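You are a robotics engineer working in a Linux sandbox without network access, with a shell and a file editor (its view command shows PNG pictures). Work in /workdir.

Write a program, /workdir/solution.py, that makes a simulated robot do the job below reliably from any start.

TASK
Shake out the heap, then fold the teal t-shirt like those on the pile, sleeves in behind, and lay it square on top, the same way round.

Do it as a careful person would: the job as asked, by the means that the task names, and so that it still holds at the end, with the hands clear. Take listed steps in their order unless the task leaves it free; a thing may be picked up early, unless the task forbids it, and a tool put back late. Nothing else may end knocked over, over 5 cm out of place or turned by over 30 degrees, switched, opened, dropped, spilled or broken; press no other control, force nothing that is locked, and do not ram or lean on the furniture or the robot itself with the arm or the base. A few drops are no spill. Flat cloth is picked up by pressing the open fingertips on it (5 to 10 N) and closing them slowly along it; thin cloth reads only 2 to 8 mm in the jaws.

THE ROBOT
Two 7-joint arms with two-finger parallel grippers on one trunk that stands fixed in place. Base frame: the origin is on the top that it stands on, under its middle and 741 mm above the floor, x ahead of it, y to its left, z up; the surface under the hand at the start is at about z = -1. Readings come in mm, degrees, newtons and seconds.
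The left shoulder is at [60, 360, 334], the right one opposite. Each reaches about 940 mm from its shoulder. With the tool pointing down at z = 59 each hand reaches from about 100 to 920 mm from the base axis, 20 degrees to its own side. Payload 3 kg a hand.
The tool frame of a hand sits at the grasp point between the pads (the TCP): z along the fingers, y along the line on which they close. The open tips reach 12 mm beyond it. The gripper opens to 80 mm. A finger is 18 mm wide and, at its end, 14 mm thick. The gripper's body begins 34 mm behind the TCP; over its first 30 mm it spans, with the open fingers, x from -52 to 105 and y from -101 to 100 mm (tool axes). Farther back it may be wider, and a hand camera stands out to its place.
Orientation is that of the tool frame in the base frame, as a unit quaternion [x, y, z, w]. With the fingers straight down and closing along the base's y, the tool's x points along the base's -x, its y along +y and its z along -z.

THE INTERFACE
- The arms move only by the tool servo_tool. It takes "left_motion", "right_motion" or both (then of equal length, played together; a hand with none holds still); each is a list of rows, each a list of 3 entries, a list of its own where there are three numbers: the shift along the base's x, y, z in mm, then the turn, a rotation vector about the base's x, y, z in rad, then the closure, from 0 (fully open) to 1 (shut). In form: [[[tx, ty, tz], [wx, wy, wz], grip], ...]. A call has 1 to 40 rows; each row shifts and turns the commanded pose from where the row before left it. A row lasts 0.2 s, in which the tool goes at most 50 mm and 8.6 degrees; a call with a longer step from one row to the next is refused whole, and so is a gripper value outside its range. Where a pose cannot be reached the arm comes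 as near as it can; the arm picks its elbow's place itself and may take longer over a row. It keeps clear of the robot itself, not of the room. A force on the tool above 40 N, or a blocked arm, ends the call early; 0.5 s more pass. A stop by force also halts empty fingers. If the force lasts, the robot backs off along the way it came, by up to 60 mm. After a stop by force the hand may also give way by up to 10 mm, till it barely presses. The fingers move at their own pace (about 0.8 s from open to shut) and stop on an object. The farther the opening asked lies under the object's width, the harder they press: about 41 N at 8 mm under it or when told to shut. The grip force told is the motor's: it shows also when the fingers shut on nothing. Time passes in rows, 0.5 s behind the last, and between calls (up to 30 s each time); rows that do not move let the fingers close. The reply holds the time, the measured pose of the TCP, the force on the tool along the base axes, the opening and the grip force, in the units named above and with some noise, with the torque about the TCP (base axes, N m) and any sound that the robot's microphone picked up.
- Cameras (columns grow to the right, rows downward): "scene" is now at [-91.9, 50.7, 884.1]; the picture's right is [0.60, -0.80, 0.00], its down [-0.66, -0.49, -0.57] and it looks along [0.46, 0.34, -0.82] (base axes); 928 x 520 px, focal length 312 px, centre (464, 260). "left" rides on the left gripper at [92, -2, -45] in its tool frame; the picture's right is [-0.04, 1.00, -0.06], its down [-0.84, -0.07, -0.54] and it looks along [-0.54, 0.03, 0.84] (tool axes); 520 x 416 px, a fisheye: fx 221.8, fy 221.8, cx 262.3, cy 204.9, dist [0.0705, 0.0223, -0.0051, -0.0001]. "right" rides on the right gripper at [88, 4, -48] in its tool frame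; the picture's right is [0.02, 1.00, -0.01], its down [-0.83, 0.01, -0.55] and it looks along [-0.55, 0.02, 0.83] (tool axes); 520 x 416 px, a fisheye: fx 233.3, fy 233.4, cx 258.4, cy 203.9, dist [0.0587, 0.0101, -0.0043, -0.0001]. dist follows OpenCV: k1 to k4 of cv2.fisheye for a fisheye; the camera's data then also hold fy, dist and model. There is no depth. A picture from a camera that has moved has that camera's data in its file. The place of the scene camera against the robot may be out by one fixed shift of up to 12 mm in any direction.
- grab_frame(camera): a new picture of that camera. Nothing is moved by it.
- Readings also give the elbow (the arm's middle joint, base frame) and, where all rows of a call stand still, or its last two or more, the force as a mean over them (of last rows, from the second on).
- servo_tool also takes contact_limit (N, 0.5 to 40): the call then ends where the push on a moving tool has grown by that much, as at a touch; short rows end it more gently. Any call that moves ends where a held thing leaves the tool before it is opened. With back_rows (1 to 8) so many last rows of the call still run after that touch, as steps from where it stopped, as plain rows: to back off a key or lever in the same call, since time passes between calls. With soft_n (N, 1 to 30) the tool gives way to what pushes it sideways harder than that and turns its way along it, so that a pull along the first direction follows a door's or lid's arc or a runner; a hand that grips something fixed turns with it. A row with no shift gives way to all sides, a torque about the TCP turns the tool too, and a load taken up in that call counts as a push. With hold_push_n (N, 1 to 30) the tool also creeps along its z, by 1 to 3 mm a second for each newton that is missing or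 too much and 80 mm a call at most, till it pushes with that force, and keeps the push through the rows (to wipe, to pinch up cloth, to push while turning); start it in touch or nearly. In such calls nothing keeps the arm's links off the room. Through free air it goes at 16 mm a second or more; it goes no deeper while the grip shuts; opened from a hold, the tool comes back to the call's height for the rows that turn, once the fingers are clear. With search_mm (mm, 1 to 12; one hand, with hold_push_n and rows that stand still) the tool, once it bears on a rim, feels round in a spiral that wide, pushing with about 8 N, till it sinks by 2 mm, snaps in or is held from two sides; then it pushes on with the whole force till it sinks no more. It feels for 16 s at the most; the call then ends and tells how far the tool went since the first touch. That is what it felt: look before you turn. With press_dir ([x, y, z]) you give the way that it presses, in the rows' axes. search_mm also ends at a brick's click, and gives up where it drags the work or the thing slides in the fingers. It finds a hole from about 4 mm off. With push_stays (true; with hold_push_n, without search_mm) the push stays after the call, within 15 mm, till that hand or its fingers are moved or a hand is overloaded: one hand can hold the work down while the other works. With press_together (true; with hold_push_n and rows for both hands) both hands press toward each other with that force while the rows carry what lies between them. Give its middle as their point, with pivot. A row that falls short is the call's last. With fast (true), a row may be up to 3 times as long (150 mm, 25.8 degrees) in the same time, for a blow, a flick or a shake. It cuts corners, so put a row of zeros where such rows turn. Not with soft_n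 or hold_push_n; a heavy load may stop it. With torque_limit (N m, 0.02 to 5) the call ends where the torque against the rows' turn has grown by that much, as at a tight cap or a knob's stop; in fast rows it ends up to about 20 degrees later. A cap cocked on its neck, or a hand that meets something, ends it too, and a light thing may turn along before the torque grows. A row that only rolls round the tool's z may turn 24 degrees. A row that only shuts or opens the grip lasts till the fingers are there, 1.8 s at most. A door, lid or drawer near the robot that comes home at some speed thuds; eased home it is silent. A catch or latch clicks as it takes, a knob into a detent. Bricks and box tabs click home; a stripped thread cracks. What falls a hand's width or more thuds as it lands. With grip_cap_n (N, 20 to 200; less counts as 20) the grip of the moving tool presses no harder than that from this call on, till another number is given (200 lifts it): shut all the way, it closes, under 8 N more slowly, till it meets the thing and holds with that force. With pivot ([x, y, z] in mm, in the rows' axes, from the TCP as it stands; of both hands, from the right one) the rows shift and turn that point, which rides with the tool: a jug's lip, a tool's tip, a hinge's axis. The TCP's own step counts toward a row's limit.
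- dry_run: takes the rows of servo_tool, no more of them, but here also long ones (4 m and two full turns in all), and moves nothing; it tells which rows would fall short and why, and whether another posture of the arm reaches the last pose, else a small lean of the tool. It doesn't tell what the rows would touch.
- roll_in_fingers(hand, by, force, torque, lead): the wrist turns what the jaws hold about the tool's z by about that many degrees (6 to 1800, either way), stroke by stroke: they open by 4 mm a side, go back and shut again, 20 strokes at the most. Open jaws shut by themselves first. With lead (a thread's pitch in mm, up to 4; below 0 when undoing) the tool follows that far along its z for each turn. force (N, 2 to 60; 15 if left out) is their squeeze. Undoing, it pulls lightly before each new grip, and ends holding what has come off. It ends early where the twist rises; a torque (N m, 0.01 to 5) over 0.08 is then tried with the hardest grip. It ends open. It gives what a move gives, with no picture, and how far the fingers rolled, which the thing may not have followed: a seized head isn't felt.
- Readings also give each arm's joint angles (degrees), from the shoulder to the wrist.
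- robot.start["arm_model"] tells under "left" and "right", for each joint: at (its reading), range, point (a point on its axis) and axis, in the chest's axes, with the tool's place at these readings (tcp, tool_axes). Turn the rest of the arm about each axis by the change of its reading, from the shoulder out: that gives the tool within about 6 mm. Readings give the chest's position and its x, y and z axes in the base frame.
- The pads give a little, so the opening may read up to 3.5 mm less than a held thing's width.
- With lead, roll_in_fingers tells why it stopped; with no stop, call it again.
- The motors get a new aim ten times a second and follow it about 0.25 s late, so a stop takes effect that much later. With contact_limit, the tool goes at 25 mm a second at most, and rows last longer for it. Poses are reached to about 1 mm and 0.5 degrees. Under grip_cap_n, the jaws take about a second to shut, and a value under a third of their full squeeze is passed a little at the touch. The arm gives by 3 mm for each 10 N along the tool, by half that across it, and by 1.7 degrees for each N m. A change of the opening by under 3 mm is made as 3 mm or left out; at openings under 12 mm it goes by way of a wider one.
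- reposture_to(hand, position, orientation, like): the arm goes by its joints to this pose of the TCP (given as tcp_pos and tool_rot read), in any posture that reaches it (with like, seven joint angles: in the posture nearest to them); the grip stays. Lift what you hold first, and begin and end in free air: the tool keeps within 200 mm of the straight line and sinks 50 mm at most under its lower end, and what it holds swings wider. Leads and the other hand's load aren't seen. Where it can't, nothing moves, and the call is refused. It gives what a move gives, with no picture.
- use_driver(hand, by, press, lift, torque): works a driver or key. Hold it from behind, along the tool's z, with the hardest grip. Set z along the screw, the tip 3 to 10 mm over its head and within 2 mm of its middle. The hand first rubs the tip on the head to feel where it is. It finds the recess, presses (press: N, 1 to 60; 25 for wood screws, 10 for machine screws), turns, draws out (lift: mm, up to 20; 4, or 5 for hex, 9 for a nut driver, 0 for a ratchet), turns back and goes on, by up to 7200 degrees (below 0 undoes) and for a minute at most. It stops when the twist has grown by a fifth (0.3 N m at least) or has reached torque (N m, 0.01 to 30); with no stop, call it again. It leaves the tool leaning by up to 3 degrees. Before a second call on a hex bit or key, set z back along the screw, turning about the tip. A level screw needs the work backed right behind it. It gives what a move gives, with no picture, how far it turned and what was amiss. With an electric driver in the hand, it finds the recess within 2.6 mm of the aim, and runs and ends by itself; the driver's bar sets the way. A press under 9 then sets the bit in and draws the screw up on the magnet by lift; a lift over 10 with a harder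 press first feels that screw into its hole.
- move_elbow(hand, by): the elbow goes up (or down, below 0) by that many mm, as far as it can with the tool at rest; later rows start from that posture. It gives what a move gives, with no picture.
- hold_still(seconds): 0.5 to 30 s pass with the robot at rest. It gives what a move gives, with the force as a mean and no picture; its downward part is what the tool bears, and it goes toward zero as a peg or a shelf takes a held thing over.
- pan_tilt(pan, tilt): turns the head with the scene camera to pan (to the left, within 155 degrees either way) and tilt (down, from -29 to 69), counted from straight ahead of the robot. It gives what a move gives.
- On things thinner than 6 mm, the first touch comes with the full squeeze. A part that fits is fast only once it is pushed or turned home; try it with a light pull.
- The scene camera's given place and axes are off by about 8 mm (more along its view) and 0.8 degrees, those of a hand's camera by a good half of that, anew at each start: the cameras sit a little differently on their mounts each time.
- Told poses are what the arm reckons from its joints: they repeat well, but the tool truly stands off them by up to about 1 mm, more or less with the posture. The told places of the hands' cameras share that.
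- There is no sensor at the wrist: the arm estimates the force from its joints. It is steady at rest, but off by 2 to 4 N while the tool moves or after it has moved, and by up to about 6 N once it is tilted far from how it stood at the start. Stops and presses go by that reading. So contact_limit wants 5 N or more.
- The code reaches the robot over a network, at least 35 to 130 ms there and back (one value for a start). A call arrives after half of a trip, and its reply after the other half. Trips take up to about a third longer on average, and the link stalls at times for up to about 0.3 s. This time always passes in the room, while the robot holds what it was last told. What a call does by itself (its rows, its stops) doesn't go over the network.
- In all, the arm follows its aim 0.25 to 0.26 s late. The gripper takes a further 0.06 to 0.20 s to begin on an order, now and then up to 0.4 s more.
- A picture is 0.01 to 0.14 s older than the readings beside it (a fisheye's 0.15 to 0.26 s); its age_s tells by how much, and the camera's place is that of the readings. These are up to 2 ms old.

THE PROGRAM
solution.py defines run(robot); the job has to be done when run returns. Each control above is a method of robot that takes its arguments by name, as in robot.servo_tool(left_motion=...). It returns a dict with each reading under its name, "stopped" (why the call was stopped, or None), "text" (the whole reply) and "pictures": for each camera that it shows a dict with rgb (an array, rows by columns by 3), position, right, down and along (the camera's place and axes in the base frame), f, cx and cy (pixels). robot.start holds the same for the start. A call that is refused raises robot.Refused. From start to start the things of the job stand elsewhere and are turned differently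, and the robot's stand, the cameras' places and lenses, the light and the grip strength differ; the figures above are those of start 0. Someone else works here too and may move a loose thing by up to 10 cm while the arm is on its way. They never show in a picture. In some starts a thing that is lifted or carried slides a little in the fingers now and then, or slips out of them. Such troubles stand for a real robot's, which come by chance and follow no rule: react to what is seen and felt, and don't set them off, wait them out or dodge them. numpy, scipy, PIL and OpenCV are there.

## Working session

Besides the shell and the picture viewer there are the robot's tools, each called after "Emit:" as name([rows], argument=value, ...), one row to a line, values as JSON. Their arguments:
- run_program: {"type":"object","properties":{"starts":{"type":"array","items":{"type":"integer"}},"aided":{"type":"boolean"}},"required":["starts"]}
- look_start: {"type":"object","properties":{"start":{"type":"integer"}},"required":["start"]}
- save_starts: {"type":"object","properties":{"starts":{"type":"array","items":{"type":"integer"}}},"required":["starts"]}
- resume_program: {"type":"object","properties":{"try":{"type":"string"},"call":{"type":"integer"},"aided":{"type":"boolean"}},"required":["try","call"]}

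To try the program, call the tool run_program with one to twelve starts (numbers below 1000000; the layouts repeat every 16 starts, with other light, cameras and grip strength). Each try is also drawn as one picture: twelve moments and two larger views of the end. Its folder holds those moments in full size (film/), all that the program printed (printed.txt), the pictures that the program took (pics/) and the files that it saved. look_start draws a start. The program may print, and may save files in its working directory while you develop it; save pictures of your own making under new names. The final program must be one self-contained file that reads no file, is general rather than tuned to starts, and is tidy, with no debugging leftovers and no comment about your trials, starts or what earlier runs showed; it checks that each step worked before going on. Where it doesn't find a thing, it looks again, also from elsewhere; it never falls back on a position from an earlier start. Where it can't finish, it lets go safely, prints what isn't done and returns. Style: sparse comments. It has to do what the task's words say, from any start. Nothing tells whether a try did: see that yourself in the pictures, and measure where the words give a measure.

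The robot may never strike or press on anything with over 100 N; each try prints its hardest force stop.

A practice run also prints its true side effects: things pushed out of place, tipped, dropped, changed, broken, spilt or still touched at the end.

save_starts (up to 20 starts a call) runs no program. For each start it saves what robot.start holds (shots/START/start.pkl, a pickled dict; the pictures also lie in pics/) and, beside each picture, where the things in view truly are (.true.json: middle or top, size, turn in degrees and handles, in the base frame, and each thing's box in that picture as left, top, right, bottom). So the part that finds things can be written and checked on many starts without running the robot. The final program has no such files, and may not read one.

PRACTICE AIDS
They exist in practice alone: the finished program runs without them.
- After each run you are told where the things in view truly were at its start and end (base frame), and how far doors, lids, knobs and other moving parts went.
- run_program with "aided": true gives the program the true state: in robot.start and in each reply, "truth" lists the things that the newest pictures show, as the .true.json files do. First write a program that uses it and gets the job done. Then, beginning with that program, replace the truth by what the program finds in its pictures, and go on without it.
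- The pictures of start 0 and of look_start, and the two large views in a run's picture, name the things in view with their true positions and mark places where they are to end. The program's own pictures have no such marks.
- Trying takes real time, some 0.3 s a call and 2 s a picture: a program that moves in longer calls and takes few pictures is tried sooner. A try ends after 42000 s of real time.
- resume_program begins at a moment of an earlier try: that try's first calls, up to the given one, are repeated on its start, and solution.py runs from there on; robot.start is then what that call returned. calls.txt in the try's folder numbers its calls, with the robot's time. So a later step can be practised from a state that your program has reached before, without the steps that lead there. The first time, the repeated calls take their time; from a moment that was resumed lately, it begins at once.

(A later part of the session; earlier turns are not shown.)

```bash
cd /workdir; sed -n 1,300p src/c_job.py
```

```text
# ---------------------------------------------------------------- the job

LEDGE = 122.0  # bare table between the mat and the wall
SHIRT_LENGTH = 405.0  # hem to collar
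JAWS = 44.0  # opening for a pinch


class Job:
    def __init__(self, robot):
        self.robot, self.arms = robot, Arms(robot)
        self.table = 0.0
        self.wall = None
        self.laid, self.tried = [], []  # pairs of corners
        self.doubted = []

    # ---- poses and looks

    def pose(self, hand, xy, height, yaw, pitch=0.0, gap=None):
        xy, out = np.asarray(xy, float), bearing(hand, xy)
        extra = least_lean(hand, xy, height) - pitch * np.cos(np.radians(yaw - out))
        return np.r_[xy, self.table + height], tilt(max(extra, 0), out + 180) * tool(yaw, pitch), gap

    def room(self, pose):
        """How far the hand stays from the wall."""
        if self.wall is None:
            return np.inf
        return -self.wall.local((pose[0] + pose[1].apply(HULL))[:, :2])[:, 0].max()

    def route(self, hand, goal):
        """Poses to a goal in the air, curving round the arm's own base."""
        start = self.arms.shifted(hand)
        a, b = (bearing(hand, p[0]) for p in (start, goal))
        spin = lambda angle: Rot.from_euler("z", angle, degrees=True)
        base = np.r_[SHOULDER[hand], 0]
        (p, r), (q, s) = ((spin(-t).apply(e[0] - base), spin(-t) * e[1]) for t, e in ((a, start), (b, goal)))
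        mid = -45 if hand == "left" else 45  # middle of the wrist's range
        u, v = (mid + wrap(heading(e.apply([0, 1, 0])) - 90 - mid) for e in (r, s))
        r, s = spin(-u) * r, spin(-v) * s
        way = []
        for k in np.linspace(0, 1, 7)[1:]:
            swing = spin(a + k * (b - a))
            lean = Rot.from_rotvec(k * (s * r.inv()).as_rotvec()) * r
            way.append((base + swing.apply(p + k * (q - p)), swing * spin(u + k * (v - u)) * lean, goal[2]))
        return way

    def travel(self, **goals):
        goals = {h: g for h, g in goals.items()
                 if length(g[0] - self.arms.place(h)) > 5 or (g[1] * self.arms.turn(h).inv()).magnitude() > 0.05}
        if goals:
            self.arms.go({h: self.route(h, g) for h, g in goals.items()})

    def rest(self, hand):
        out = 12 if hand == "left" else 8
        return self.pose(hand, SHOULDER[hand] + 300 * unit(out), 330, out)

    def park(self, *hands):
        self.travel(**{h: self.rest(h) for h in hands})
        for hand in hands:
            self.arms.straighten(hand)

    def look(self, hand, xy, height, yaw=0.0, pitch=22.0):
        """A picture with that hand's camera over a place."""
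        turn = tool(yaw, pitch)
        tcp = np.r_[xy, height] - turn.apply([90, 0, -46])
        pose = self.pose(hand, tcp[:2], tcp[2], yaw, pitch, 80)
        if self.room(pose) < 25:
            pose[0][:2] -= (25 - self.room(pose)) * self.wall.axes[0]
        self.travel(**{hand: pose})
        self.arms.straighten(hand)
        return self.arms.picture(hand)

    def overview(self, height=4.0):
        self.park("left")
        return Plan(self.look("right", np.array([350.0, 50.0]), 430), self.table + height, (400, 100), 560)

    def shirt_in(self, plan, near, within):
        for mask in plan.cloths:
            if length(plan.xy[mask].mean(0) - near) < within:
                return mask
        raise Rumpled("the shirt is not where it was")

    def survey(self):
        """Finds the mat, its height and the wall behind it."""
        self.robot.pan_tilt(pan=6, tilt=52)
        self.park("left")
        pic = self.look("right", np.array([350.0, 50.0]), 430)
        plan = Plan(pic, self.table, (400, 100), 560)
        clear = ndimage.distance_transform_edt(closed(plan.mat, 20)) * RES
        spot = plan.xy.reshape(-1, 2)[np.argmax(np.minimum(clear, 150) - 0.1 * length(plan.xy - (380, 0)))]
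        self.feel_table(spot)
        plan = Plan(pic, self.table, (400, 100), 560)
        mats = blobs(closed(opened(plan.mat | plan.teal, 10), 20), 100000)
        if not mats:
            raise Setback("the mat was not found")
        rim = plan.outline(mats[0])
        angle, offset = straight_edge(rim[(rim[:, 0] > 380) & (np.abs(rim[:, 1] - 80) < 330)], 0, 25)
        self.wall = Frame((offset + LEDGE) * unit(angle), angle)
        self.mat = cv2.convexHull(rim.astype(np.float32))
        note("survey", self.table, "wall", angle, offset)  # DBG
        dbg.show("survey", plan, [self.wall.world(-LEDGE, y) for y in range(-300, 400, 50)])  # DBG

    def choose_place(self, plan):
        """A work place between the arms, clear of what else lies on the mat."""
        inside = (plan.xy[..., 0] > 260) & (plan.xy[..., 1] < 0) & (self.wall.local(plan.xy)[..., 0] < -LEDGE - 20)
        free = closed(opened(np.any([plan.mat, plan.teal] + plan.cloths, 0), 10), 20)
        things = plan.xy[opened(inside & ~free, 25)]
        self.work = Frame((500, np.clip(things[:, 1].max(initial=-400) + 275, 35, 140)), 0.4 * self.wall.angle)
        note("work", self.work.origin)  # DBG

    def feel_table(self, xy):
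        yaw = bearing("right", xy)
        self.arms.go({"right": [self.pose("right", xy, h, yaw, gap=JAWS) for h in (150, 31)]})
        if not self.arms.go({"right": [self.pose("right", xy, -14, yaw)]}, step=1.2, contact_limit=7):
            raise Setback("the table was not felt")
        self.table = self.arms.place("right")[2] - 12
        self.arms.go({"right": [self.pose("right", xy, 160, yaw)]})

    def over_pile(self, shift=0.0):
        yaw = bearing("left", self.pile.origin)
        return self.look("left", self.pile.origin + shift * unit(yaw - 90), 330, yaw, 28)

    def pile_level(self):
        """A picture from above the pile and, with a second one, its height over the mat."""
        pics = [self.over_pile(110), self.over_pile()]
        plan = Plan(pics[1], self.table, self.pile.origin, 330)
        mat = plan.xy[ndimage.binary_erosion(closed(plan.mat, 15), iterations=4)]
        if len(mat) > 2000:
            error = level_of(pics, mat, self.table + np.arange(-16, 17)) - self.table
            pics = [dict(pic, position=np.subtract(pic["position"], (0, 0, error))) for pic in pics]
            note("error", error)  # DBG
        along, across = np.mgrid[-90:40:2, -65:65:2].reshape(2, -1)
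        return pics[1], level_of(pics, self.pile.world(along, across), self.table + np.arange(10, 150)) - self.table

    def measure_pile(self):
        for out in (90, 65, 120, 40):
            xy = SHOULDER["left"] + 270 * unit(out)
            found = find_pile(Plan(self.look("left", xy, 400, out, 28), self.table + 25, xy, 400))
            if found:
                self.pile = found[0]
                pic, self.pile_top = self.pile_level()
                if self.locate_pile(pic):
                    return
        raise Setback("the pile was not found")

    def locate_pile(self, pic):
        plan = Plan(pic, self.table + self.pile_top - 12, self.pile.origin, 260)
        found = find_pile(plan)
        if found:
            self.pile, self.long, self.wide = found
            self.side = np.sign(self.pile.local(SHOULDER["left"])[1])
            self.art = self.pile.local(find_print(Plan(pic, self.table + self.pile_top, self.pile.origin, 200))[0])
            note("pile", self.art, self.pile.origin, self.pile.angle, self.long, self.wide, self.pile_top)  # DBG
        dbg.show("pile", plan)  # DBG
        return found is not None

    def find_shirt(self):
        """The shirt's outline, seen from straight above, or None."""
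        def others(plan):
            middles = [plan.xy[mask].mean(0) for mask in plan.cloths]
            return [m for m in middles if length(m - self.pile.origin) > 130 and self.wall.local(m)[0] < 0]

        plan = self.overview()
        self.choose_place(plan)
        middles = others(plan)
        if not middles or length(middles[0] - (350, 50)) > 110:
            self.park("right")
            for xy in middles[:1] + [SHOULDER["left"] + 330 * unit(a) for a in (0, -50, 45)]:
                for _ in range(3):
                    pic = self.look("left", xy, 330, np.clip(bearing("left", xy), -30, 60), 16)
                    plan = Plan(pic, self.table + 4, xy, 420)
                    middles = others(plan)
                    if not middles or length(middles[0] - xy) < 45:
                        break
                    xy = middles[0]
                if middles:
                    break
            else:
                return None
        dbg.show("shirt", plan)  # DBG
        return plan.outline(self.shirt_in(plan, middles[0], 1))

    # ---- taking hold

    def grip_pose(self, hand, xy, wanted, layers=1):
        """The pose nearest to a wanted yaw in which both fingertips just bear on the cloth."""
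        out, need = bearing(hand, xy), least_lean(hand, xy, 15)
        options = []
        for yaw in wanted + np.arange(-180, 180, 5):
            off = abs(wrap(yaw - out))
            least = need / max(np.cos(np.radians(off)), 0.05)
            for pitch in (max(least, 0), -22):
                c, s = unit(abs(pitch))
                pose = (np.r_[xy, self.table + 12 * c + 9 * s + 1 + 2 * layers], tool(yaw, pitch), JAWS)
                if off <= 100 and least <= pitch <= 40 and self.room(pose) > 10 and stretch(hand, pose) < 712:
                    options.append((abs(wrap(yaw - wanted)) + 0.5 * abs(pitch) + 3 * max(pitch - 22, 0), pose))
        if not options:
            raise Setback("the cloth lies where no hand can take it")
        return min(options, key=lambda option: option[0])[1]

    def pinch(self, grips, above=70.0, creep=(0, 0)):
        """grips: hand -> (pose, heading into the cloth or None). The inner finger stays put."""
        for hand in sorted(grips, reverse=True):
            self.travel(**{hand: self.hover(hand, grips[hand][0], above)})
        for missed in range(3):
            ways = {}
            for hand, ((p, turn, gap), inward) in grips.items():
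                axis = np.r_[turn.apply([0, 1, 0])[:2], 0]
                slide = axis * (0 if inward is None else np.round(axis[:2] @ unit(inward))) * (gap / 2 - 2)
                low = p + missed * np.r_[creep, -1.2]
                ways[hand] = [(low + (0, 0, z), turn, gap) for z in (30, 12, 6, 2, 0)]
                ways[hand] += [(low + k * slide + (0, 0, 0.6 * k), turn, gap * (1 - k))
                               for k in (*np.linspace(0, 1, 7)[1:], 1)]
            self.arms.go(ways)
            grips = {h: g for h, g in grips.items() if not self.arms.holds(h)}
            if not grips:
                return
        raise Setback("the fingers closed on nothing")

    def hover(self, hand, pose, above):
        p, turn, gap = pose
        out = bearing(hand, p)
        have = np.degrees(np.arcsin(-turn.apply([0, 0, 1])[:2] @ unit(out)))
        extra = max(least_lean(hand, p[:2], p[2] + above) - have, 0)
        return p + (0, 0, above), tilt(extra, out + 180) * turn, gap

    def rise(self, *hands, by=100.0):
        self.arms.go({h: [self.hover(h, self.arms.shifted(h), by)] for h in hands})

    def let_go(self):
        """Lets what is held down on the mat, opens the hands and lifts them clear."""
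        arms = self.arms
        held = [h for h in HANDS if arms.holds(h)]
        with suppress(Setback, self.robot.Refused):
            if len(held) == 1 and (arms.place(held[0])[2] > 160 or depth_in(self.mat, [arms.place(held[0])[:2]]) < 0):
                self.trail(held[0], 480)
            elif held:
                arms.go({h: [self.hover(h, arms.shifted(h), min(60 - arms.place(h)[2], 0))] for h in held})
        for hand in HANDS:
            with suppress(Setback, self.robot.Refused):
                arms.go({hand: [arms.shifted(hand, gap=60)]})
                self.rise(hand, by=max(220 - arms.place(hand)[2], 0))

    # ---- spreading out

    def abreast(self, frame, half, *stops, yaw=0.0, gap=None):
        """Ways for both hands side by side; stops are (along, height, pitch)."""
        return {h: [self.pose(h, frame.world(a, s * half), z, frame.angle - s * yaw, pitch, gap)
                    for a, z, pitch in stops] for h, s in zip(HANDS, (1, -1))}

    def span(self):
        return length((self.arms.place("left") - self.arms.place("right"))[:2]) / 2

    def farthest(self, frame, half, pitch):
        poses = self.abreast(frame, half, (0, 60, pitch))
        return min(self.room(way[0]) for way in poses.values()) - 14

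    def nearest(self, frame, half, radius):
        along = np.arange(-350.0, 0)
        clear = [length(frame.world(along, s * half + 0 * along) - SHOULDER[h]) > radius for h, s in zip(HANDS, (1, -1))]
        return along[np.argmax(clear[0] & clear[1])]

    def draw_taut(self, height):
        """Parts the hands until the pull stops them twice at the same width."""
        reached = 0
        for _ in range(5):
            self.arms.go(self.abreast(self.work, 270, (-110, height, 0)), step=5, contact_limit=5)
            before, reached = reached, self.span()
            note("taut", reached)  # DBG
            if abs(reached - before) < 8:
                break
            self.arms.go(self.abreast(self.work, reached - 16, (-110, height, 0)))
        return reached - 5

    def hang(self, height, least, spread):
        """Lifts the cloth between the hands over the work place, draws it taut and shakes it."""
        arms = self.arms
        self.rise(*HANDS, by=170)
        arms.go(self.abreast(self.work, max(self.span(), least), (-110, height, 0)))
        for hand in HANDS:
            arms.straighten(hand)
        half = self.draw_taut(height) if spread else self.span()
        beats = [(-110, height + z, 0) for z in (0, 70, 70, 0, 0, 70, 70, 0, 0)]
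        arms.go(self.abreast(self.work, half - 2, *beats), step=140, fast=True)
        return half

    def trail(self, hand, height):
        """Carries the held cloth at that height to the work place and draws it out across it."""
        self.rise(hand, by=height - self.arms.place(hand)[2])
        side = 1 if hand == "left" else -1
        stops = [(self.work.world(-130, 70 + side * across), min(z, height))
                 for across, z in ((130, height), (130, 330), (-110, 90), (-170, 35))]
        way = [self.pose(hand, xy, z, bearing(hand, xy)) for xy, z in stops]
        self.travel(**{hand: way[0]})
        self.arms.go({hand: way[1:]})

    def fetch(self, xy, floor=0.0):
        """Brings the shirt to the work place by one pinch; over the mat it may slide."""
        arms = self.arms
```

```bash
cd /workdir; sed -n '301,$p' src/c_job.py
```

```text
        hand = "left" if xy[1] > -60 else "right"
        self.park("right" if hand == "left" else "left")
        p, turn, gap = self.hover(hand, self.grip_pose(hand, xy, bearing(hand, xy)), floor)
        self.travel(**{hand: self.hover(hand, (p, turn, gap), 150)})
        on_mat = depth_in(self.mat, [xy]) > 10
        if not on_mat:
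            arms.go({hand: [(p + (0, 0, 70), turn, gap)]})
            arms.go({hand: [(p, turn, gap)]}, step=2, contact_limit=6)
            p = arms.place(hand)
        self.pinch({hand: ((p, turn, gap), None)}, above=30)
        self.trail(hand, 60 if on_mat and xy[1] > self.work.origin[1] + 150 else 480)
        self.laid, self.tried = [], []
        arms.go({hand: [arms.shifted(hand, gap=46)]})
        self.rise(hand)

    def pick_corners(self, outline):
        """Two sharp corners far apart on the mat, and not a pair that was of no use."""
        tips = [c for c in corners(outline) if depth_in(self.mat, [c[0] + 24 * unit(c[1])]) > -10]
        pairs = []
        for a, b in permutations(tips, 2):
            apart = a[0] - b[0]
            reach = [length(c[0] - SHOULDER[h]) for h, c in zip(HANDS, (a, b))]
            if length(apart) > 200 and apart[1] > 0 and 140 < min(reach) <= max(reach) < 850:
                if not count_in(self.laid, (a[0], b[0])) and count_in(self.tried, (a[0], b[0])) < 3:
                    pairs.append((length(apart) + 2 * (a[2] + b[2]), a, b))
        return dict(zip(HANDS, max(pairs, key=lambda pair: pair[0])[1:])) if pairs else None

    def check_corner(self, hand, outline, corner):
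        """Looks from close by whether the cloth still lies as it was seen."""
        if any(length(corner - p) < 15 for p in self.doubted):
            return
        plan = Plan(self.arms.picture(hand), self.table + 4, corner, 42)
        depth, seen = depth_in(outline, plan.xy[::3, ::3].reshape(-1, 2)), (plan.teal | plan.pink)[::3, ::3].ravel()
        note("check", 100 * np.mean(seen[depth > 8]), 100 * np.mean(seen[depth < -14]))  # DBG
        if np.mean(seen[depth > 8]) < 0.4 or np.mean(seen[depth < -14]) > 0.4:
            self.doubted.append(corner)
            raise Setback("the shirt has moved")

    def take_corners(self, tips, outline):
        spots = {h: c[0] + 24 * unit(c[1]) for h, c in tips.items()}
        apart = spots["left"] - spots["right"]
        across = heading(apart)
        note("corners", spots["left"], spots["right"])  # DBG
        grips = {h: self.grip_pose(h, spots[h], across - turn) for h, turn in zip(HANDS, (135, 45))}
        away = SHOULDER["left"] + 310 * unit(max(bearing("left", spots["left"]), 12))
        self.travel(left=self.pose("left", away, 320, bearing("left", away)))
        self.travel(right=self.hover("right", grips["right"], 150))
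        self.check_corner("right", outline, tips["right"][0])
        self.pinch({"right": (grips["right"], tips["right"][1])}, above=150)
        if length(apart) < 300:  # the right hand makes room
            reach = spots["right"] - SHOULDER["right"]
            back = spots["right"] - np.clip(240 - length(apart), 0, 25) * unit(across) - reach * max(1 - 790 / length(reach), 0)
            self.arms.go({"right": [self.pose("right", back, 60, across, -25)]}, step=20)
        self.pinch({"left": (grips["left"], None)}, above=150, creep=-20 * unit(across))

    def shake_out(self):
        """Shakes the shirt by the held corners and draws it out on the mat."""
        arms = self.arms
        half = self.hang(430, 140, True)
        far = Frame(self.work.origin, self.wall.angle)
        start = min(self.farthest(far, half, -10), 100)
        end = max(self.nearest(self.work, half, 185), -290)
        there = self.abreast(far, half, (start - 30, 400, -10), (start, 330, -10), (start, 310, -10))
        back = self.abreast(self.work, half, (start - 200, 110, 0), (end + 40, 80, 0), (end, 30, 0))
        arms.go({h: there[h] + back[h] for h in HANDS}, step=40)
        self.laid, self.tried = [[self.work.world(end, side * (half + 20)) for side in (1, -1)]], []
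        arms.go({h: [arms.shifted(h, gap=46)] for h in HANDS})
        self.rise(*HANDS)

    def free_hem(self):
        """Shakes the shirt out until its hem lies free; gives the hem and the outline."""
        for _ in range(6):
            outline = self.find_shirt()
            if outline is None:
                if self.pile_level()[1] < self.pile_top + 10:
                    raise Setback("the shirt was not found")
                self.fetch(self.pile.world(0, -25 * self.side), self.pile_top + 10)
                continue
            hem, tips = find_hem(outline), self.pick_corners(outline)
            if dbg.var("mess", 0) and not hasattr(self, "mat_"): tips = None; self.mat_ = self.mat; self.mat = self.mat * 0  # DBG
            if hem and count_in(self.tried, hem) < 2:
                self.tried.append(hem)
                return hem, outline
            if tips:
                self.tried.append([c[0] for c in tips.values()])
                self.take_corners(tips, outline)
                self.shake_out()
            else:
                tip = max(corners(outline), key=lambda c: c[2] - 0.2 * length(c[0] - self.work.world(-130, -100)))
                self.fetch(tip[0] + 24 * unit(tip[1]))
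                self.mat = getattr(self, "mat_", self.mat)  # DBG
        raise Setback("the hem did not come free")

    # ---- folding

    def print_shows(self, frame, along, height):
        """Whether the side of the hanging shirt that faces the robot is its front."""
        pic = self.arms.picture("scene")
        across, down = np.mgrid[-60:60:5, 190:330:5].reshape(2, -1)
        u, v = project(pic, np.c_[frame.world(along + 0 * across, across), self.table + height - down])
        pink = ndimage.map_coordinates(tints(pic["rgb"])[2], [v, u], order=0)
        note("pink", float(pink.mean() * 100))  # DBG
        return pink.mean() > 0.06

    def draw(self, half, stops, aside=0.0):
        """Moves the held hem through stops (along, height), the fingers leaning out near the wall."""
        frame = Frame(self.work.world(0, aside), self.work.angle)
        stops = [(a, z, -20 * np.clip((a + 60) / 80, 0, 1)) for a, z in stops]
        self.arms.go(self.abreast(frame, half, *stops), step=35)

    def lay_out(self, half, start, height, way):
        """Lays the hanging shirt flat, raises the hem again and looks at the rest."""
        near, far = self.nearest(self.work, half, 195), self.farthest(self.work, half, -20)
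        last = np.clip(start + way * (height + 30), near, far)
        short = max(height + 10 - abs(last - start), 0)
        self.draw(half, [(start + 80 * way, height - 10), (last - 45 * way, 85 + short), (last, 24 + 1.2 * short)])
        self.arms.picture("scene")  # DBG
        fold = max(last - 135 + short / 2, -50) if way > 0 else -190
        self.draw(half, [(np.clip(fold + 95 * way, near, far), 190)])
        self.arms.go(self.abreast(self.work, half, (fold + 30 * way, 205, 0), yaw=85), step=35)
        frame = Frame(self.work.world(fold, 0), self.work.angle + 90 + 90 * way)
        necks, sleeves = [], []
        for hand, side in zip(HANDS, (-way, way)):
            plan = Plan(self.arms.picture(hand), self.table + 4, frame.world(150, 0), 330)
            dbg.show("collar", plan)  # DBG
            if not plan.cloths:
                raise Setback("the shirt was not seen")
            local = frame.local(plan.outline(plan.cloths[0]))
            along, across = frame.local(plan.xy[plan.pink]).T
            face_up = np.sum((along > 0) & (np.abs(across) < 80)) * RES ** 2 > 1000
            neck, flat = find_neck(local)
            necks.append(neck if flat and not face_up else None)
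            sleeves.append(np.max(side * local[local[:, 0] > 40, 1], initial=0))
        note("collar", fold, necks, np.array(sleeves))  # DBG
        necks = [n for n in necks if n is not None]
        if not necks:
            return fold, None, 0
        along, across = np.mean(necks, 0)
        return fold, fold - way * along, min(sleeves + across * np.array([way, -way]))

    def fold_hem(self):
        """Spreads the shirt face down by its hem and brings the hem up to the collar."""
        hem, outline = self.free_hem()
        arms, work = self.arms, self.work
        left, right = sorted(hem, key=lambda c: -c[1])
        body = Frame((left + right) / 2, heading(hem[1] - hem[0]) + 90)
        across = heading(left - right)
        insets = [15 * body.axes[0] - 22 * s * unit(across) for s in (1, -1)]
        self.pinch({h: (self.grip_pose(h, c + inset, across - turn), heading(inset))
                    for h, c, inset, turn in zip(HANDS, (left, right), insets, (180, 0))})
        here, aside = work.local(body.origin)
        half, way, collar = max(self.span(), 134), 1, None
        if abs(wrap(body.angle - work.angle - 180)) < 30 and abs(aside) < 90 and not dbg.var("full", 0):
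            depth = min(body.local(outline)[np.abs(body.local(outline)[:, 1]) < 80, 0].max() - 35, 280)
            foot = max(here + 8 - 0.85 * depth, self.nearest(work, half, 195))
            self.draw(half, [(here - 22, 40)], aside)
            self.draw(half, [(foot - 20, depth), (foot - 15, 300)])
            fold, collar, sleeve = self.lay_out(half, foot - 20, 300, 1)
        for _ in range(2):
            if collar is not None and sleeve > 172:
                break
            half = self.hang(450, 125, False)
            way = -1 if self.print_shows(work, -110, 450) else 1
            first = self.nearest(work, half, 195) if way > 0 else min(self.farthest(work, half, -20), 100)
            self.draw(half, [(first, 450), (first, 410), (first + 40 * way, 370), (first + 80 * way, 320)])
            fold, collar, sleeve = self.lay_out(half, first + 80 * way, 320, way)
        if collar is None or sleeve <= 172:
            self.shake_out()
            self.tried = 2 * self.laid
            raise Setback("the collar and sleeves did not lie flat")
        end = collar + way * (2 * self.long - SHIRT_LENGTH + 37)
        stops = [(end + way * min(a, way * (fold - end) + 30), z, 0)
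                 for a, z in ((165, 170), (130, 155), (95, 135), (60, 105), (30, 70), (0, 28))]
        arms.go(self.abreast(work, half, *stops, yaw=85))
        arms.go({h: [arms.shifted(h, gap=36)] for h in HANDS})
        stops = [(end - way * a, z, 0) for a, z in ((20, 28), (40, 32), (40, 110))]
        arms.go(self.abreast(work, half, *stops, yaw=85))
        self.shirt = Frame(work.world(fold, 0), work.angle + 90 + 90 * way)

    def folded_outline(self, height):
        plan = self.overview(height)
        dbg.show({8: "halved", 10: "side", 12: "packet"}[height], plan)  # DBG
        return plan.outline(self.shirt_in(plan, self.shirt.world(100, 0), 200))

    def fold_first_side(self):
        """Measures the halved shirt and folds in the side that the pile has toward the arm."""
        outline, angle = self.folded_outline(8), self.shirt.angle
        back = outline[(outline - outline.mean(0)) @ unit(angle) < 0]
        facing, offset = straight_edge(back, angle + 180, 20)
        frame = Frame(offset * unit(facing), facing - 180)
        along, across = frame.local(outline).T
        band = across[(along > 12) & (along < 35)]
        frame = Frame(frame.world(0, (band.min() + band.max()) / 2), frame.angle)
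        neck, _ = find_neck(frame.local(outline))
        if abs(neck[0] - self.long) > 32 or np.ptp(band) < 290:
            note("halved", neck, np.ptp(band))  # DBG
            raise Rumpled("the shirt did not lie flat")
        self.shirt = Frame(frame.world(0, 0.67 * neck[1]), frame.angle)
        local = self.shirt.local(outline)
        cuff = local[np.argmax(local @ (0.3, self.side))]
        note("halved", frame.origin, frame.angle, "neck", neck, self.long, "body", np.ptp(band), cuff)  # DBG
        self.waist = neck[0] / 2
        arms, side, inward = self.arms, self.side, self.shirt.angle - 90 * self.side
        hand = "left" if unit(inward)[1] < 0 else "right"
        along, reach = cuff[0] - 23, abs(cuff[1])
        crease = self.wide / 2 - dbg.var("near", 14) + 0.25 * max(225 - reach, 0)
        self.lay_over(hand, wrap(self.shirt.angle, 180), (along, side * (reach - 28)),
                      (along - 5, side * (2 * crease + 38 - reach)), 32)
        arms.go({hand: [arms.shifted(hand, gap=32)]})
        sweep = np.r_[35 * unit(inward), 0]
        arms.go({hand: [arms.shifted(hand, by) for by in (sweep / 2, sweep, sweep + (0, 0, 90))]})

    def lay_over(self, hand, yaw, start, end, height):
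        """Pinches a cuff and carries it over the shirt in an arc."""
        frame, side = self.shirt, np.sign(start[1])
        self.park("right" if hand == "left" else "left")
        p, turn, gap = self.grip_pose(hand, frame.world(*start), wrap(yaw, 180) + 15 * side)
        turn = turn * Rot.from_euler("z", yaw - wrap(yaw, 180), degrees=True)
        self.pinch({hand: ((p, turn, gap), frame.angle - 90 * side)}, above=100)
        start = frame.local(self.arms.place(hand)[:2])
        self.arms.go({hand: [self.pose(hand, frame.world(*(start + k * (end - start))),
                                       16 + k * (height - 16) + 85 * np.sin(np.pi * k), yaw + side * (15 - 27 * k))
                             for k in np.linspace(0.1, 1, 10)]})

    def fold_second_side(self):
        """Lays the second cuff by the first fold and, pinning it with one finger, takes both."""
        arms, frame, side = self.arms, self.shirt, self.side
        self.park("right")
        if not self.locate_pile(self.pile_level()[0]):
            self.measure_pile()
        along, across = frame.local(self.folded_outline(10)).T
        out = side * across
        crease = np.median(out[(out > 0) & (along > 60) & (along < 160)])
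        line = np.clip(along[np.argmax(0.3 * along - out)] - 12, self.waist - 5, self.waist + 14)
        reach = -np.mean(out[(out < 0) & (np.abs(along - line) < 6)])
        note("crease", crease, np.array([line, reach]))  # DBG
        if not (50 < crease < 115 and 165 < reach < 280):
            raise Rumpled("the first side did not fold over")
        pin = side * (crease - dbg.var("pin", 72))
        self.lay_over("left", frame.angle, (line, -side * (reach - dbg.var("bite", 8))), (self.waist, pin), 60)

        def pinning(height, lean, gap):
            turn = tilt(lean, frame.angle - 90 * side) * tool(frame.angle)
            tip = np.r_[frame.world(self.waist, pin), self.table + height]
            return tip - turn.apply([0, -side * gap / 2, 12]), turn, gap
        z = dbg.var("pinz", 15)
        arms.go({"left": [pinning(h, -18, 0) for h in (36, 24, z + 3, z)]})
        arms.go({"left": [pinning(z, -18, gap) for gap in np.linspace(12, 80, 9)]
                 + [pinning(z - 2, lean, 80) for lean in (-12, -6, 0, 4, 7)]})
        p, turn, _ = pinning(13, 7, 80)
        arms.go({"left": [(p + (0, 0, 3 * k), turn, 80 * (1 - k)) for k in (*np.linspace(0, 1, 10), 1)]})
        dbg.FRAME[:] = frame.world(self.waist, 0), frame.angle  # DBG
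        pic = self.look("right", frame.world(self.waist, 0) - (0, 190), 400)
        plan = Plan(pic, self.table + 12, frame.world(self.waist, 0), 300)
        dbg.show("packet", plan)  # DBG
        out = side * frame.local(plan.xy[opened(plan.teal, 10)])[:, 1]
        note("packet", 2 * self.waist, crease - out.min())  # DBG
        if not 50 < -out.min(initial=0) < 135:
            raise Rumpled("the second side did not fold over")

    # ---- stacking

    def on_pile(self, along, out, height, lean, gap=None):
        """A pose over the pile; out counts away from the arm, which the fingers lean toward."""
        xy = self.pile.world(along, -self.side * out)
        turn = tilt(lean, self.pile.angle + 90 * self.side) * tool(self.pile.angle)
        return np.r_[xy, self.table + self.pile_top + height], turn, gap

    def stack(self):
        """Raises the folded shirt by the held edge and turns it over onto the pile."""
        arms = self.arms
        if not arms.holds("left"):
            raise Rumpled("the folded shirt is not in the fingers")
        dbg.FRAME[:] = self.pile.origin, self.pile.angle  # DBG
        inward = unit(self.shirt.angle - 90 * self.side)
        arms.go({"left": [self.hover("left", arms.shifted("left", np.r_[by * inward, up]), 0)
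                          for by, up in ((2, 28), (14, 63), (36, 98), (58, 123), (66, 258))]})
        self.lay_on_pile()

    def lay_on_pile(self):
        """Sets the hanging edge on the pile's near side and tips the held edge over to the far side."""
        def way(*stops):
            return {"left": [self.on_pile(dbg.var("skew", 0.07) * out - 2, out, z, lean) for out, z, lean in stops]}

        arms = self.arms
        self.travel(left=self.hover("left", self.on_pile(0, 90, 260, 0), 0))
        arms.go(way((4, 230, 35), (-26, 210, 45), (-56, 190, 55), (-81, 170, 60)))
        arms.state = self.robot.hold_still(seconds=0.8)
        arms.go(way((-81, 142, 60), (-81, 125, 60), (-68, 117, 60), (-46, 112, 60), (-21, 102, 58),
                    (4, 85, 54), (19, 67, 50), (29, 52, 46), (34, 41, 42)))
        arms.go({"left": [arms.shifted("left", gap=48)]})
        arms.go(way((54, 45, 40), (84, 52, 40), (104, 110, 30)))

    def inspect(self):
        """How the top shirt's print lies off the pile's, how much of it shows, and the overhang."""
        pic, top = self.pile_level()
        if top < self.pile_top + 8:
            raise Rumpled("the shirt is not on the pile")
        middle, shown = find_print(Plan(pic, self.table + top, self.pile.origin, 200))
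        plan = Plan(pic, self.table + self.pile_top + 5, self.pile.origin, 260)
        dbg.pile("top", self, plan)  # DBG
        local = self.pile.local(plan.outline(self.shirt_in(plan, self.pile.origin, 130)))
        overhang = np.max(np.abs(local) - (self.long / 2, self.wide / 2))
        along, across = self.pile.local(middle) - self.art
        note("print", along, -self.side * across, "shown", float(100 * shown), "over", overhang, "top", top - self.pile_top)  # DBG
        return along, -self.side * across, shown, overhang

    def draw_top(self, by):
        """Pinches the top layer and draws it that far away from the arm."""
        arms, along, start, way = self.arms, dbg.var("along", -8), dbg.var("start", 24), np.sign(by)
        lean = max(12, least_lean("left", self.pile.world(along, -self.side * (start + min(by, 0))), 70) - 3)
        at = lambda out, z, gap=None: self.on_pile(along, start + out, z, lean, gap)
        self.travel(left=self.hover("left", at(0, 25, JAWS), 70))
        for z in (24, 19, 15):
            arms.go({"left": [at(0, z + up, JAWS) for up in (25, 12, 0)]
                     + [at(0, z + k, JAWS * (1 - k)) for k in (*np.linspace(0, 1, 6)[1:], 1)]})
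            if arms.gap("left") > 4:  # more than the uppermost layer
                break
        arms.go({"left": [at(k * by, z) for k, z in ((0.1, 39), (0.35, 47), (0.65, 45), (0.9, 37), (1, 31))]})
        arms.go({"left": [arms.shifted("left", gap=40)]})
        arms.go({"left": [self.hover("left", at(by + way * d, z), 0) for d, z in ((20, 33), (40, 37), (40, 90))]})

    def pat(self):
        """Pats the top shirt flat with the open fingers."""
        yaw = self.pile.angle - 90 * self.side
        way = []
        for out in (55, 0, -50):
            for along in (-40, 0, 40):
                xy = self.pile.world(along, -self.side * out)
                lean = max(least_lean("left", xy, self.pile_top + 60), 0) + 3
                if lean < 48:
                    way += [(np.r_[xy, self.table + self.pile_top + z], tool(yaw, lean), 80) for z in (60, 33, 23, 14, 14, 60)]
        self.travel(left=self.hover("left", way[0], 50))
        self.arms.go({"left": way})
        self.rise("left")

    def square_up(self):
        out = self.inspect()[1]
        self.draw_top(np.clip(-0.62 * out, 8, 44))
        out = self.inspect()[1]
        if abs(out) > 17:
            self.draw_top(np.clip(-0.5 * out, -20, 25))

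    def smooth(self):
        try:
            self.pat()
        except Setback:
            self.let_go()
        along, out, shown, overhang = self.inspect()
        if max(abs(along), abs(out), overhang) > 28 or shown < 0.7:
            if dbg.var("redo", 0) == 0: return note("BAD")  # DBG
            raise Rumpled("the shirt does not lie square on the pile")


def run(robot):
    job = Job(robot)
    steps = [(job.survey, "finding the mat"), (job.measure_pile, "finding the pile"),
             (job.fold_hem, "shaking out and halving the shirt"), (job.fold_first_side, "folding the first side"),
             (job.fold_second_side, "folding the second side"), (job.stack, "laying it on the pile"),
             (job.square_up, "squaring it"), (job.smooth, "smoothing it")]
    at, failed = 0, []
    while at < len(steps) and len(failed) < dbg.var("setbacks", 10):
        try:
            steps[at][0]()
            at += 1
            if dbg.var("stop", 9) == at: return  # DBG
        except (Setback, robot.Refused) as trouble:
            note("SETBACK", trouble, __import__("traceback").format_exc())  # DBG
            print(f"Setback in {steps[at][1]}: {trouble}")
            job.let_go()
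            failed.append(at)
            if isinstance(trouble, Rumpled) or failed[-3:] == [at] * 3:
                at = min(at, 2)
    if at < len(steps):
        print("Not done:", ", ".join(name for _, name in steps[at:]))
    else:
        print("The shirt lies folded on the pile.")
```

```bash
cd /workdir; ls runs | tail -12; cat dev/vars.json; for s in 104 105; do d=$(ls -d runs/066*${s}* | head -1); echo == $d; grep -n -B14 -A14 SETBACK $d/log.txt | cut -c1-420 | head -50; done
```

```text
065_start96
065_start97
065_start98
065_start99
066_start104
066_start105
066_start106
066_start107
066_start108
066_start109
066_start110
066_start111
{"setbacks":[1],"pinz":[15,12],"bite":[8,8,14,14],"pin":[72,72,72,72,80,80,80,80]}
== runs/066_start104
106-VAR pin 72
107-VAR bite 8
108-  .travel<park t=188/831 r[357, -319, 322] g80.0 f[0, 2, 1] q[8, -47, 0, 161, 0, 66, 0] 
109-  .travel<pinch t=193/835 l[362, -172, 114] g43.5 f[2, 0, -2] q[38, 31, 24, 113, -19, 40, -92] 
110-t: 192.9
111-left_tcp_pos: [361.5, -172.3, 113.9]
112-left_tool_rot: [0.991, 0.133, 0.0, 0.0]
113-left_contact_force: [2.1, 0.2, -1.5]
114-left_moment: [0.05, 0.34, 0.09]
115-left_finger_gap: 43.5
116-left_grip_force: 0.1
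117-left_joint angles: [37.5, 30.9, 23.7, 113.1, -18.8, 39.7, -91.9]
118-left_elbow: [220.1, 195.0, 566.1]
119-lef
120:SETBACK an arm fell short of its pose Traceback (most recent call last):
121-  File "solution.py", line 1057, in run
122-    steps[at][0]()
123-    ~~~~~~~~~~~~^^
124-  File "solution.py", line 933, in fold_second_side
125-    self.lay_over("left", frame.angle, (line, -side * (reach - dbg.var("bite", 8))), (self.waist, pin), 60)
126-    ~~~~~~~~~~~~~^^^^^^^^^^^^^^^^^^^^^^^^^^^^^^^^^^^^^^^^^^^^^^^^^^^^^^^^^^^^^^^^^^^^^^^^^^^^^^^^^^^^^^^^^^
127-  File "solution.py", line 912, in lay_over
128-    self.pinch({hand: ((p, turn, gap), frame.angle - 90 * side)}, above=100)
129-    ~~~~~~~~~~^^^^^^^^^^^^^^^^^^^^^^^^^^^^^^^^^^^^^^^^^^^^^^^^^^^^^^^^^^^^^^
130-  File "solution.py", line 598, in pinch
131-    self.travel(**{hand: self.hover(hand, grips[hand][0], above)})
132-    ~~~~~~~~~~~^^^^^^^^^^^^^^^^^^^^^^^^^^^^^^^^^^^^^^^^^^^^^^^^^^^
133-  File "solution.py", line 445, in travel
134-    self.arms.go({h: self.route(h, g) for h, g in goals.items()})
== runs/066_start105
103-crease 79.9 [100.9, 240.1]
104-VAR pin 72
105-VAR bite 8
106-  .travel<park t=181/917 r[357, -318, 330] g80.0 f[1, 0, 2] q[8, -47, 0, 160, 0, 67, 0] 
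107-  .travel<pinch t=186/921 l[350, -173, 121] g44.2 f[-2, 0, 1] q[23, 34, 40, 113, -32, 44, -85] 
108-t: 186.2
109-left_tcp_pos: [350.4, -173.1, 120.7]
110-left_tool_rot: [0.994, 0.111, 0.002, 0.0]
111-left_contact_force: [-1.6, 0.1, 0.8]
112-left_moment: [0.05, -0.18, -0.05]
113-left_finger_gap: 44.2
114-left_grip_force: 0.2
115-left_joint angles: [23.3, 34.5, 39.8, 113.3, -32.1, 43.5, -85.0]
116-left_elbow: [252.0, 219.9, 558.0]
117:SETBACK an arm fell short of its pose Traceback (most recent call last):
118-  File "solution.py", line 1057, in run
119-    steps[at][0]()
120-    ~~~~~~~~~~~~^^
121-  File "solution.py", line 933, in fold_second_side
122-    self.lay_over("left", frame.angle, (line, -side * (reach - dbg.var("bite", 8))), (self.waist, pin), 60)
123-    ~~~~~~~~~~~~~^^^^^^^^^^^^^^^^^^^^^^^^^^^^^^^^^^^^^^^^^^^^^^^^^^^^^^^^^^^^^^^^^^^^^^^^^^^^^^^^^^^^^^^^^^
124-  File "solution.py", line 912, in lay_over
125-    self.pinch({hand: ((p, turn, gap), frame.angle - 90 * side)}, above=100)
126-    ~~~~~~~~~~^^^^^^^^^^^^^^^^^^^^^^^^^^^^^^^^^^^^^^^^^^^^^^^^^^^^^^^^^^^^^^
127-  File "solution.py", line 598, in pinch
128-    self.travel(**{hand: self.hover(hand, grips[hand][0], above)})
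129-    ~~~~~~~~~~~^^^^^^^^^^^^^^^^^^^^^^^^^^^^^^^^^^^^^^^^^^^^^^^^^^^
130-  File "solution.py", line 445, in travel
131-    self.arms.go({h: self.route(h, g) for h, g in goals.items()})
```

```bash
cd /workdir; cat dev/dbg.py dev/r.py dev/m.py dev/fin.py | head -150
```

```text
import os, re, sys, time, json, pickle
import numpy as np, cv2
T0 = time.time(); N = [0]; FRAME = [np.zeros(2), 0.0]; LAST = [None]
START = int((re.search(r"start(\d+)", os.getcwd()) or [0, 0])[1])
def log(*a): open("log.txt", "a").write(" ".join(map(str, a)) + "\n")
def var(name, default):
    v = json.load(open("/workdir/dev/vars.json")).get(name)
    if v is None: return default
    v = v.get(str(START), default) if isinstance(v, dict) else v[START % len(v)]
    log("VAR", name, v); return v
def fmt(t):
    c, a = FRAME[0], np.radians(FRAME[1])
    M = np.array([[np.cos(a), np.sin(a)], [-np.sin(a), np.cos(a)]])
    f = lambda p: "(%d,%d,%d)" % (*(M @ (np.array(p[:2]) - c)), p[2])
    s = "corners " + "".join(map(f, t["corners"])) + " top %d" % t["top_z"]
    return s + (" own " + "".join(map(f, t["own_corners"])) + " neck " + f(t["neck"]) + " open %.2f" % t["lies_open"] if "neck" in t else "")
def truth(rep):
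    for t in rep.get("truth") or []:
        if t["name"] == "teal t-shirt": log("   truth", fmt(t)); LAST[0] = t
        elif "folded" in t["name"]: log("   piletruth", fmt(t))
def moved(arms, ways, stopped):
    s = arms.state; f = sys._getframe(2)
    log("  .%s<%s t=%.0f/%d" % (f.f_code.co_name, f.f_back.f_code.co_name, s["t"], time.time() - T0),
        *["%s%s g%.1f f%s q%s" % (h[0], np.round(s[h + "_tcp_pos"]).astype(int).tolist(), s[h + "_finger_gap"], np.round(s[h + "_contact_force"]).astype(int).tolist(), np.round(s[h + "_joint angles"]).astype(int).tolist()) for h in ways], "STOP " + stopped[:90] if stopped else "")
def show(tag, pl, marks=()):
    im = pl.rgb[::-1, ::-1].copy()
    P = lambda p: tuple(int(v) for v in ((pl.xy[-1, -1] - np.array(p[:2])) / 1.5 + .5)[::-1])
    for c in pl.cloths:
        for p in pl.outline(c)[::6]: cv2.circle(im, P(p), 0, (255, 255, 0), -1)
    for m in marks: cv2.circle(im, P(m), 3, (255, 0, 0), 1)
    if tag in ("shirt", "halved", "packet", "side") and pl.cloths:
        c = P(min((pl.xy[m].mean(0) for m in pl.cloths), key=lambda m: np.linalg.norm(m - (400, 100)))); im = cv2.getRectSubPix(im, (400, 400) if tag != "packet" else (220, 220), c)
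    N[0] += 1; cv2.imwrite("dbg_%02d_%s.png" % (N[0], tag), im[..., ::-1])
def pile(tag, job, pl):
    g = np.arange(150, -150, -.75); T, S = np.meshgrid(g, g, indexing="ij")
    ij = ((job.pile.world(T, S) - pl.xy[0, 0]) / 1.5).astype(np.float32)
    im = cv2.remap(pl.rgb, ij[..., 1], ij[..., 0], cv2.INTER_CUBIC)
    q = lambda s, t: (int((150 - s) / .75), int((150 - t) / .75))
    cv2.rectangle(im, q(job.wide / 2, job.long / 2), q(-job.wide / 2, -job.long / 2), (255, 255, 0), 1)
    N[0] += 1; cv2.imwrite("dbg_%02d_%s.png" % (N[0], tag), im[..., ::-1])
def keep(tag, *a):
    N[0] += 1; pickle.dump(a, open("keep_%02d_%s.pkl" % (N[0], tag), "wb"))
# r.py RUN : compact results
import sys,glob,re
for d in sorted([x for r in sys.argv[1].split(',') for x in glob.glob(f'/workdir/runs/{r}*')],key=lambda d:int(re.search(r'start(\d+)',d)[1])):
    L=open(d+'/log.txt').read().splitlines()
    var={l.split()[1]:''.join(l.split()[2:]) for l in L if l.startswith('VAR') and 'setbacks' not in l}
    print('==',d.split('start')[1],' '.join(f'{k}={v}' for k,v in var.items()))
    t='';s=''
    for l in L:
        if l.startswith('   truth'): t=l
        elif l.startswith('SETBACK') or l.startswith('BAD'): s+=' !!'+l.split('Traceback')[0][:90]
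        elif l.startswith('check'): s+=' chk'+'/'.join(x.split('.')[0] for x in l.split()[1:])
        elif l.startswith('collar'): s+=' slv'+re.sub(r'\.\d| ','',l[l.rindex('['):])+('N' if 'None' in l else '')
        elif l.startswith('halved'): s+=' neck'+re.sub(r'\.\d| ','',l.split('neck')[-1].split(']')[0])+']'
        elif l.startswith('crease'): s+=' c1='+re.sub(r'\.\d| ','',l[7:])
        elif l.startswith('jaws') or l.startswith('taut'): s+=' '+l.split('.')[0].replace(' ','')
        elif l.startswith('packet'): s+=' pk'+'x'.join(x.split('.')[0] for x in l.split()[-2:])
        elif l.startswith('print'):
            c=re.findall(r'\((-?\d+),(-?\d+),(-?\d+)\)',t)
            s+='\n    '+re.sub(r'\.\d','',l)
            if len(c)==9: s+=' | '+''.join('(%s,%s)'%x[:2] for x in c[:4])+' top'+t.split('top')[1].split('own')[0]+'tip(%s,%s)'%c[6][:2]+' neck(%s,%s)'%c[8][:2]
    print('  ',s)
# m.py RUN tag[,tag] cols width : montage of debug pictures
import sys,glob,re,cv2,numpy as np
run,tags,cols,w=sys.argv[1],sys.argv[2].split(','),int(sys.argv[3]),int(sys.argv[4])
ims=[]
for d in sorted([x for r in run.split(',') for x in glob.glob(f'/workdir/runs/{r}*')],key=lambda d:int(d.split('start')[1])):
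    for f in sorted(glob.glob(d+'/dbg_*.png')):
        if f[:-4].split('_')[-1] in tags:
            im=cv2.resize(cv2.imread(f),(w,w),interpolation=cv2.INTER_AREA)
            k=np.clip(170/np.percentile(im.max(2),90),1,2.2); im=np.clip(im*k,0,255).astype(np.uint8)
            cv2.putText(im,d.split('start')[1]+' '+f.split('dbg_')[1][:-4],(3,14),0,.45,(255,255,255),1); ims.append(im)
while len(ims)%cols: ims.append(ims[0]*0)
cv2.imwrite('/tmp/a.png',np.vstack([np.hstack(ims[i:i+cols]) for i in range(0,len(ims),cols)]))
# fin.py RUN cols : last two left-hand pictures of each run, cropped
import sys,glob,re,cv2,numpy as np
ims=[]
for d in sorted([x for r in sys.argv[1].split(',') for x in glob.glob(f'/workdir/runs/{r}*')],key=lambda d:int(re.search(r'start(\d+)',d)[1])):
    f=sorted(glob.glob(d+'/dbg_*_top.png'))
    if not f: continue
    im=cv2.imread(f[-1]); k=np.clip(190/np.percentile(im[100:300,100:300].max(2),80),1,2.2); im=np.clip(im*k,0,255).astype(np.uint8)
    cv2.putText(im,d.split('start')[1],(3,14),0,.5,(255,255,255),1); ims.append(im)
c=int(sys.argv[2])
while len(ims)%c: ims.append(ims[0]*0)
cv2.imwrite('/tmp/a.png',np.vstack([np.hstack(ims[i:i+c]) for i in range(0,len(ims),c)]))
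```

```bash
cd /workdir; for s in 104 105 109 111 106 108 107 110; do d=runs/066_start$s; echo == $d; grep -E "^(crease|halved|work)" $d/log.txt; grep -A7 "^crease" $d/log.txt | grep -v VAR | tail -n +2| cut -c1-150 | head -4; done; ls runs/066_start104; tail -12 runs/066_start104/calls.txt | cut -c1-700
```

```text
== runs/066_start104
work [500.0, 35.0]
work [500.0, 35.0]
halved [473.1, 31.8] 174.4 neck [220.5, 6.1] 212.5 body 334.5 [116.5, -236.8]
crease 78.5 [105.2, 241.9]
  .travel<park t=188/831 r[357, -319, 322] g80.0 f[0, 2, 1] q[8, -47, 0, 161, 0, 66, 0] 
  .travel<pinch t=193/835 l[362, -172, 114] g43.5 f[2, 0, -2] q[38, 31, 24, 113, -19, 40, -92] 
t: 192.9
left_tcp_pos: [361.5, -172.3, 113.9]
== runs/066_start105
work [500.0, 35.0]
work [500.0, 35.0]
halved [467.0, 37.0] 173.7 neck [211.9, 8.0] 210.6 body 324.6 [112.6, -230.5]
crease 79.9 [100.9, 240.1]
  .travel<park t=181/917 r[357, -318, 330] g80.0 f[1, 0, 2] q[8, -47, 0, 160, 0, 67, 0] 
  .travel<pinch t=186/921 l[350, -173, 121] g44.2 f[-2, 0, 1] q[23, 34, 40, 113, -32, 44, -85] 
t: 186.2
left_tcp_pos: [350.4, -173.1, 120.7]
== runs/066_start109
work [500.0, 35.0]
work [500.0, 35.0]
halved [464.1, 30.9] 175.7 neck [216.4, 7.6] 209.5 body 333.8 [112.0, -232.2]
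crease 77.7 [103.2, 241.9]
  .travel<park t=191/895 r[356, -318, 326] g80.0 f[1, 0, 1] q[8, -47, 0, 160, 0, 66, 0] 
  .travel<pinch t=196/899 l[360, -175, 118] g44.0 f[0, 4, -1] q[38, 31, 24, 113, -18, 40, -90] 
t: 195.9
left_tcp_pos: [360.3, -174.8, 117.9]
== runs/066_start111
work [500.0, 35.0]
work [500.0, 35.0]
halved [469.5, 32.5] 176.1 neck [216.8, 5.9] 211.5 body 327.7 [120.4, -228.1]
crease 77.1 [114.1, 238.3]
  .travel<park t=182/904 r[357, -318, 327] g79.9 f[1, 0, 1] q[8, -47, 0, 160, 0, 66, 0] 
  .travel<pinch t=188/907 l[350, -173, 118] g43.9 f[0, 1, -1] q[22, 36, 41, 113, -33, 44, -82] 
t: 187.5
left_tcp_pos: [350.5, -173.4, 117.5]
== runs/066_start106
work [500.0, 70.0]
work [500.0, 70.0]
halved [471.8, 71.6] 181.0 neck [214.8, 14.2] 212.3 body 332.5 [125.3, -232.6]
crease 73.9 [117.1, 232.1]
  .travel<park t=198/920 r[357, -319, 319] g79.8 f[1, 0, -2] q[8, -46, 0, 161, 1, 65, -1] 
  .travel<pinch t=203/923 l[358, -158, 104] g43.9 f[0, 1, 1] q[37, 30, 23, 116, -19, 38, -92] 
  .pinch<lay_over t=206/940 l[354, -138, 6] g3.4 f[2, -1, 1] q[41, 40, 16, 117, -24, 26, -88] 
  .lay_over<fold_second_side t=209/962 l[364, 62, 50] g3.4 f[0, 0, 0] q[17, 19, 22, 149, -28, 15, -126] 
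== runs/066_start108
work [500.0, 47.5]
work [500.0, 47.5]
halved [472.3, 55.2] 180.0 neck [217.8, -2.5] 211.7 body 337.3 [119.9, -245.8]
crease 76.0 [109.0, 245.6]
  .travel<park t=197/816 r[357, -318, 329] g79.9 f[1, 1, -1] q[8, -47, 0, 160, 0, 67, 0] 
  .travel<pinch t=203/820 l[368, -175, 117] g43.6 f[0, 0, -1] q[37, 31, 24, 112, -19, 41, -91] 
  .pinch<lay_over t=206/837 l[358, -161, 15] g1.7 f[-1, 0, 1] q[41, 41, 18, 113, -25, 29, -88] 
  .lay_over<fold_second_side t=209/864 l[362, 53, 58] g1.7 f[0, 0, 1] q[16, 18, 25, 148, -26, 17, -127] 
== runs/066_start107
work [500.0, 139.0]
work [500.0, 139.0]
halved [474.0, 155.5] 186.4 neck [218.1, -6.9] 212.0 body 325.3 [98.3, -224.0]
crease 78.9 [123.0, 233.4]
  .travel<park t=210/901 r[357, -318, 321] g80.0 f[0, 0, 2] q[8, -46, 0, 161, 0, 66, 0] 
  .travel<pinch t=216/904 l[376, -72, 105] g43.6 f[-1, -1, -1] q[34, 21, 19, 130, -13, 30, -96] 
  .pinch<lay_over t=219/918 l[368, -53, 8] g2.8 f[0, -2, -1] q[39, 33, 12, 130, -22, 18, -89] 
  .lay_over<fold_second_side t=221/935 l[364, 155, 52] g2.8 f[0, -1, -1] q[15, 12, 14, 160, -20, 9, -137] 
== runs/066_start110
work [500.0, 71.5]
work [500.0, 71.5]
halved [468.5, 75.7] 181.4 neck [219.9, 4.0] 210.8 body 327.9 [128.3, -238.9]
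crease 73.1 [117.7, 237.2]
  .travel<park t=184/737 r[357, -319, 321] g79.9 f[1, 0, -2] q[8, -46, 0, 161, 0, 66, -1] 
  .travel<pinch t=190/740 l[356, -154, 105] g43.9 f[0, 0, 1] q[38, 29, 22, 117, -18, 37, -92] 
  .pinch<lay_over t=193/757 l[351, -133, 6] g2.6 f[0, -1, 2] q[41, 40, 17, 118, -25, 25, -86] 
  .lay_over<fold_second_side t=195/779 l[358, 64, 50] g2.6 f[0, -2, 1] q[18, 18, 22, 150, -26, 15, -126] 
calls.txt
dbg_01_survey.png
dbg_02_pile.png
dbg_03_shirt.png
dbg_04_shirt.png
dbg_05_collar.png
dbg_06_collar.png
dbg_07_halved.png
dbg_08_pile.png
dbg_09_side.png
film
film.png
log.txt
pics
printed.txt
solution.py
87 176.4 s servo_tool
88 178.0 s reposture_to
89 181.7 s servo_tool
90 183.2 s reposture_to
91 184.3 s hold_still
92 184.4 s grab_frame
93 187.5 s servo_tool
94 192.9 s servo_tool
95 194.1 s servo_tool
96 194.9 s servo_tool
97 196.1 s servo_tool
98 196.8 s servo_tool
```

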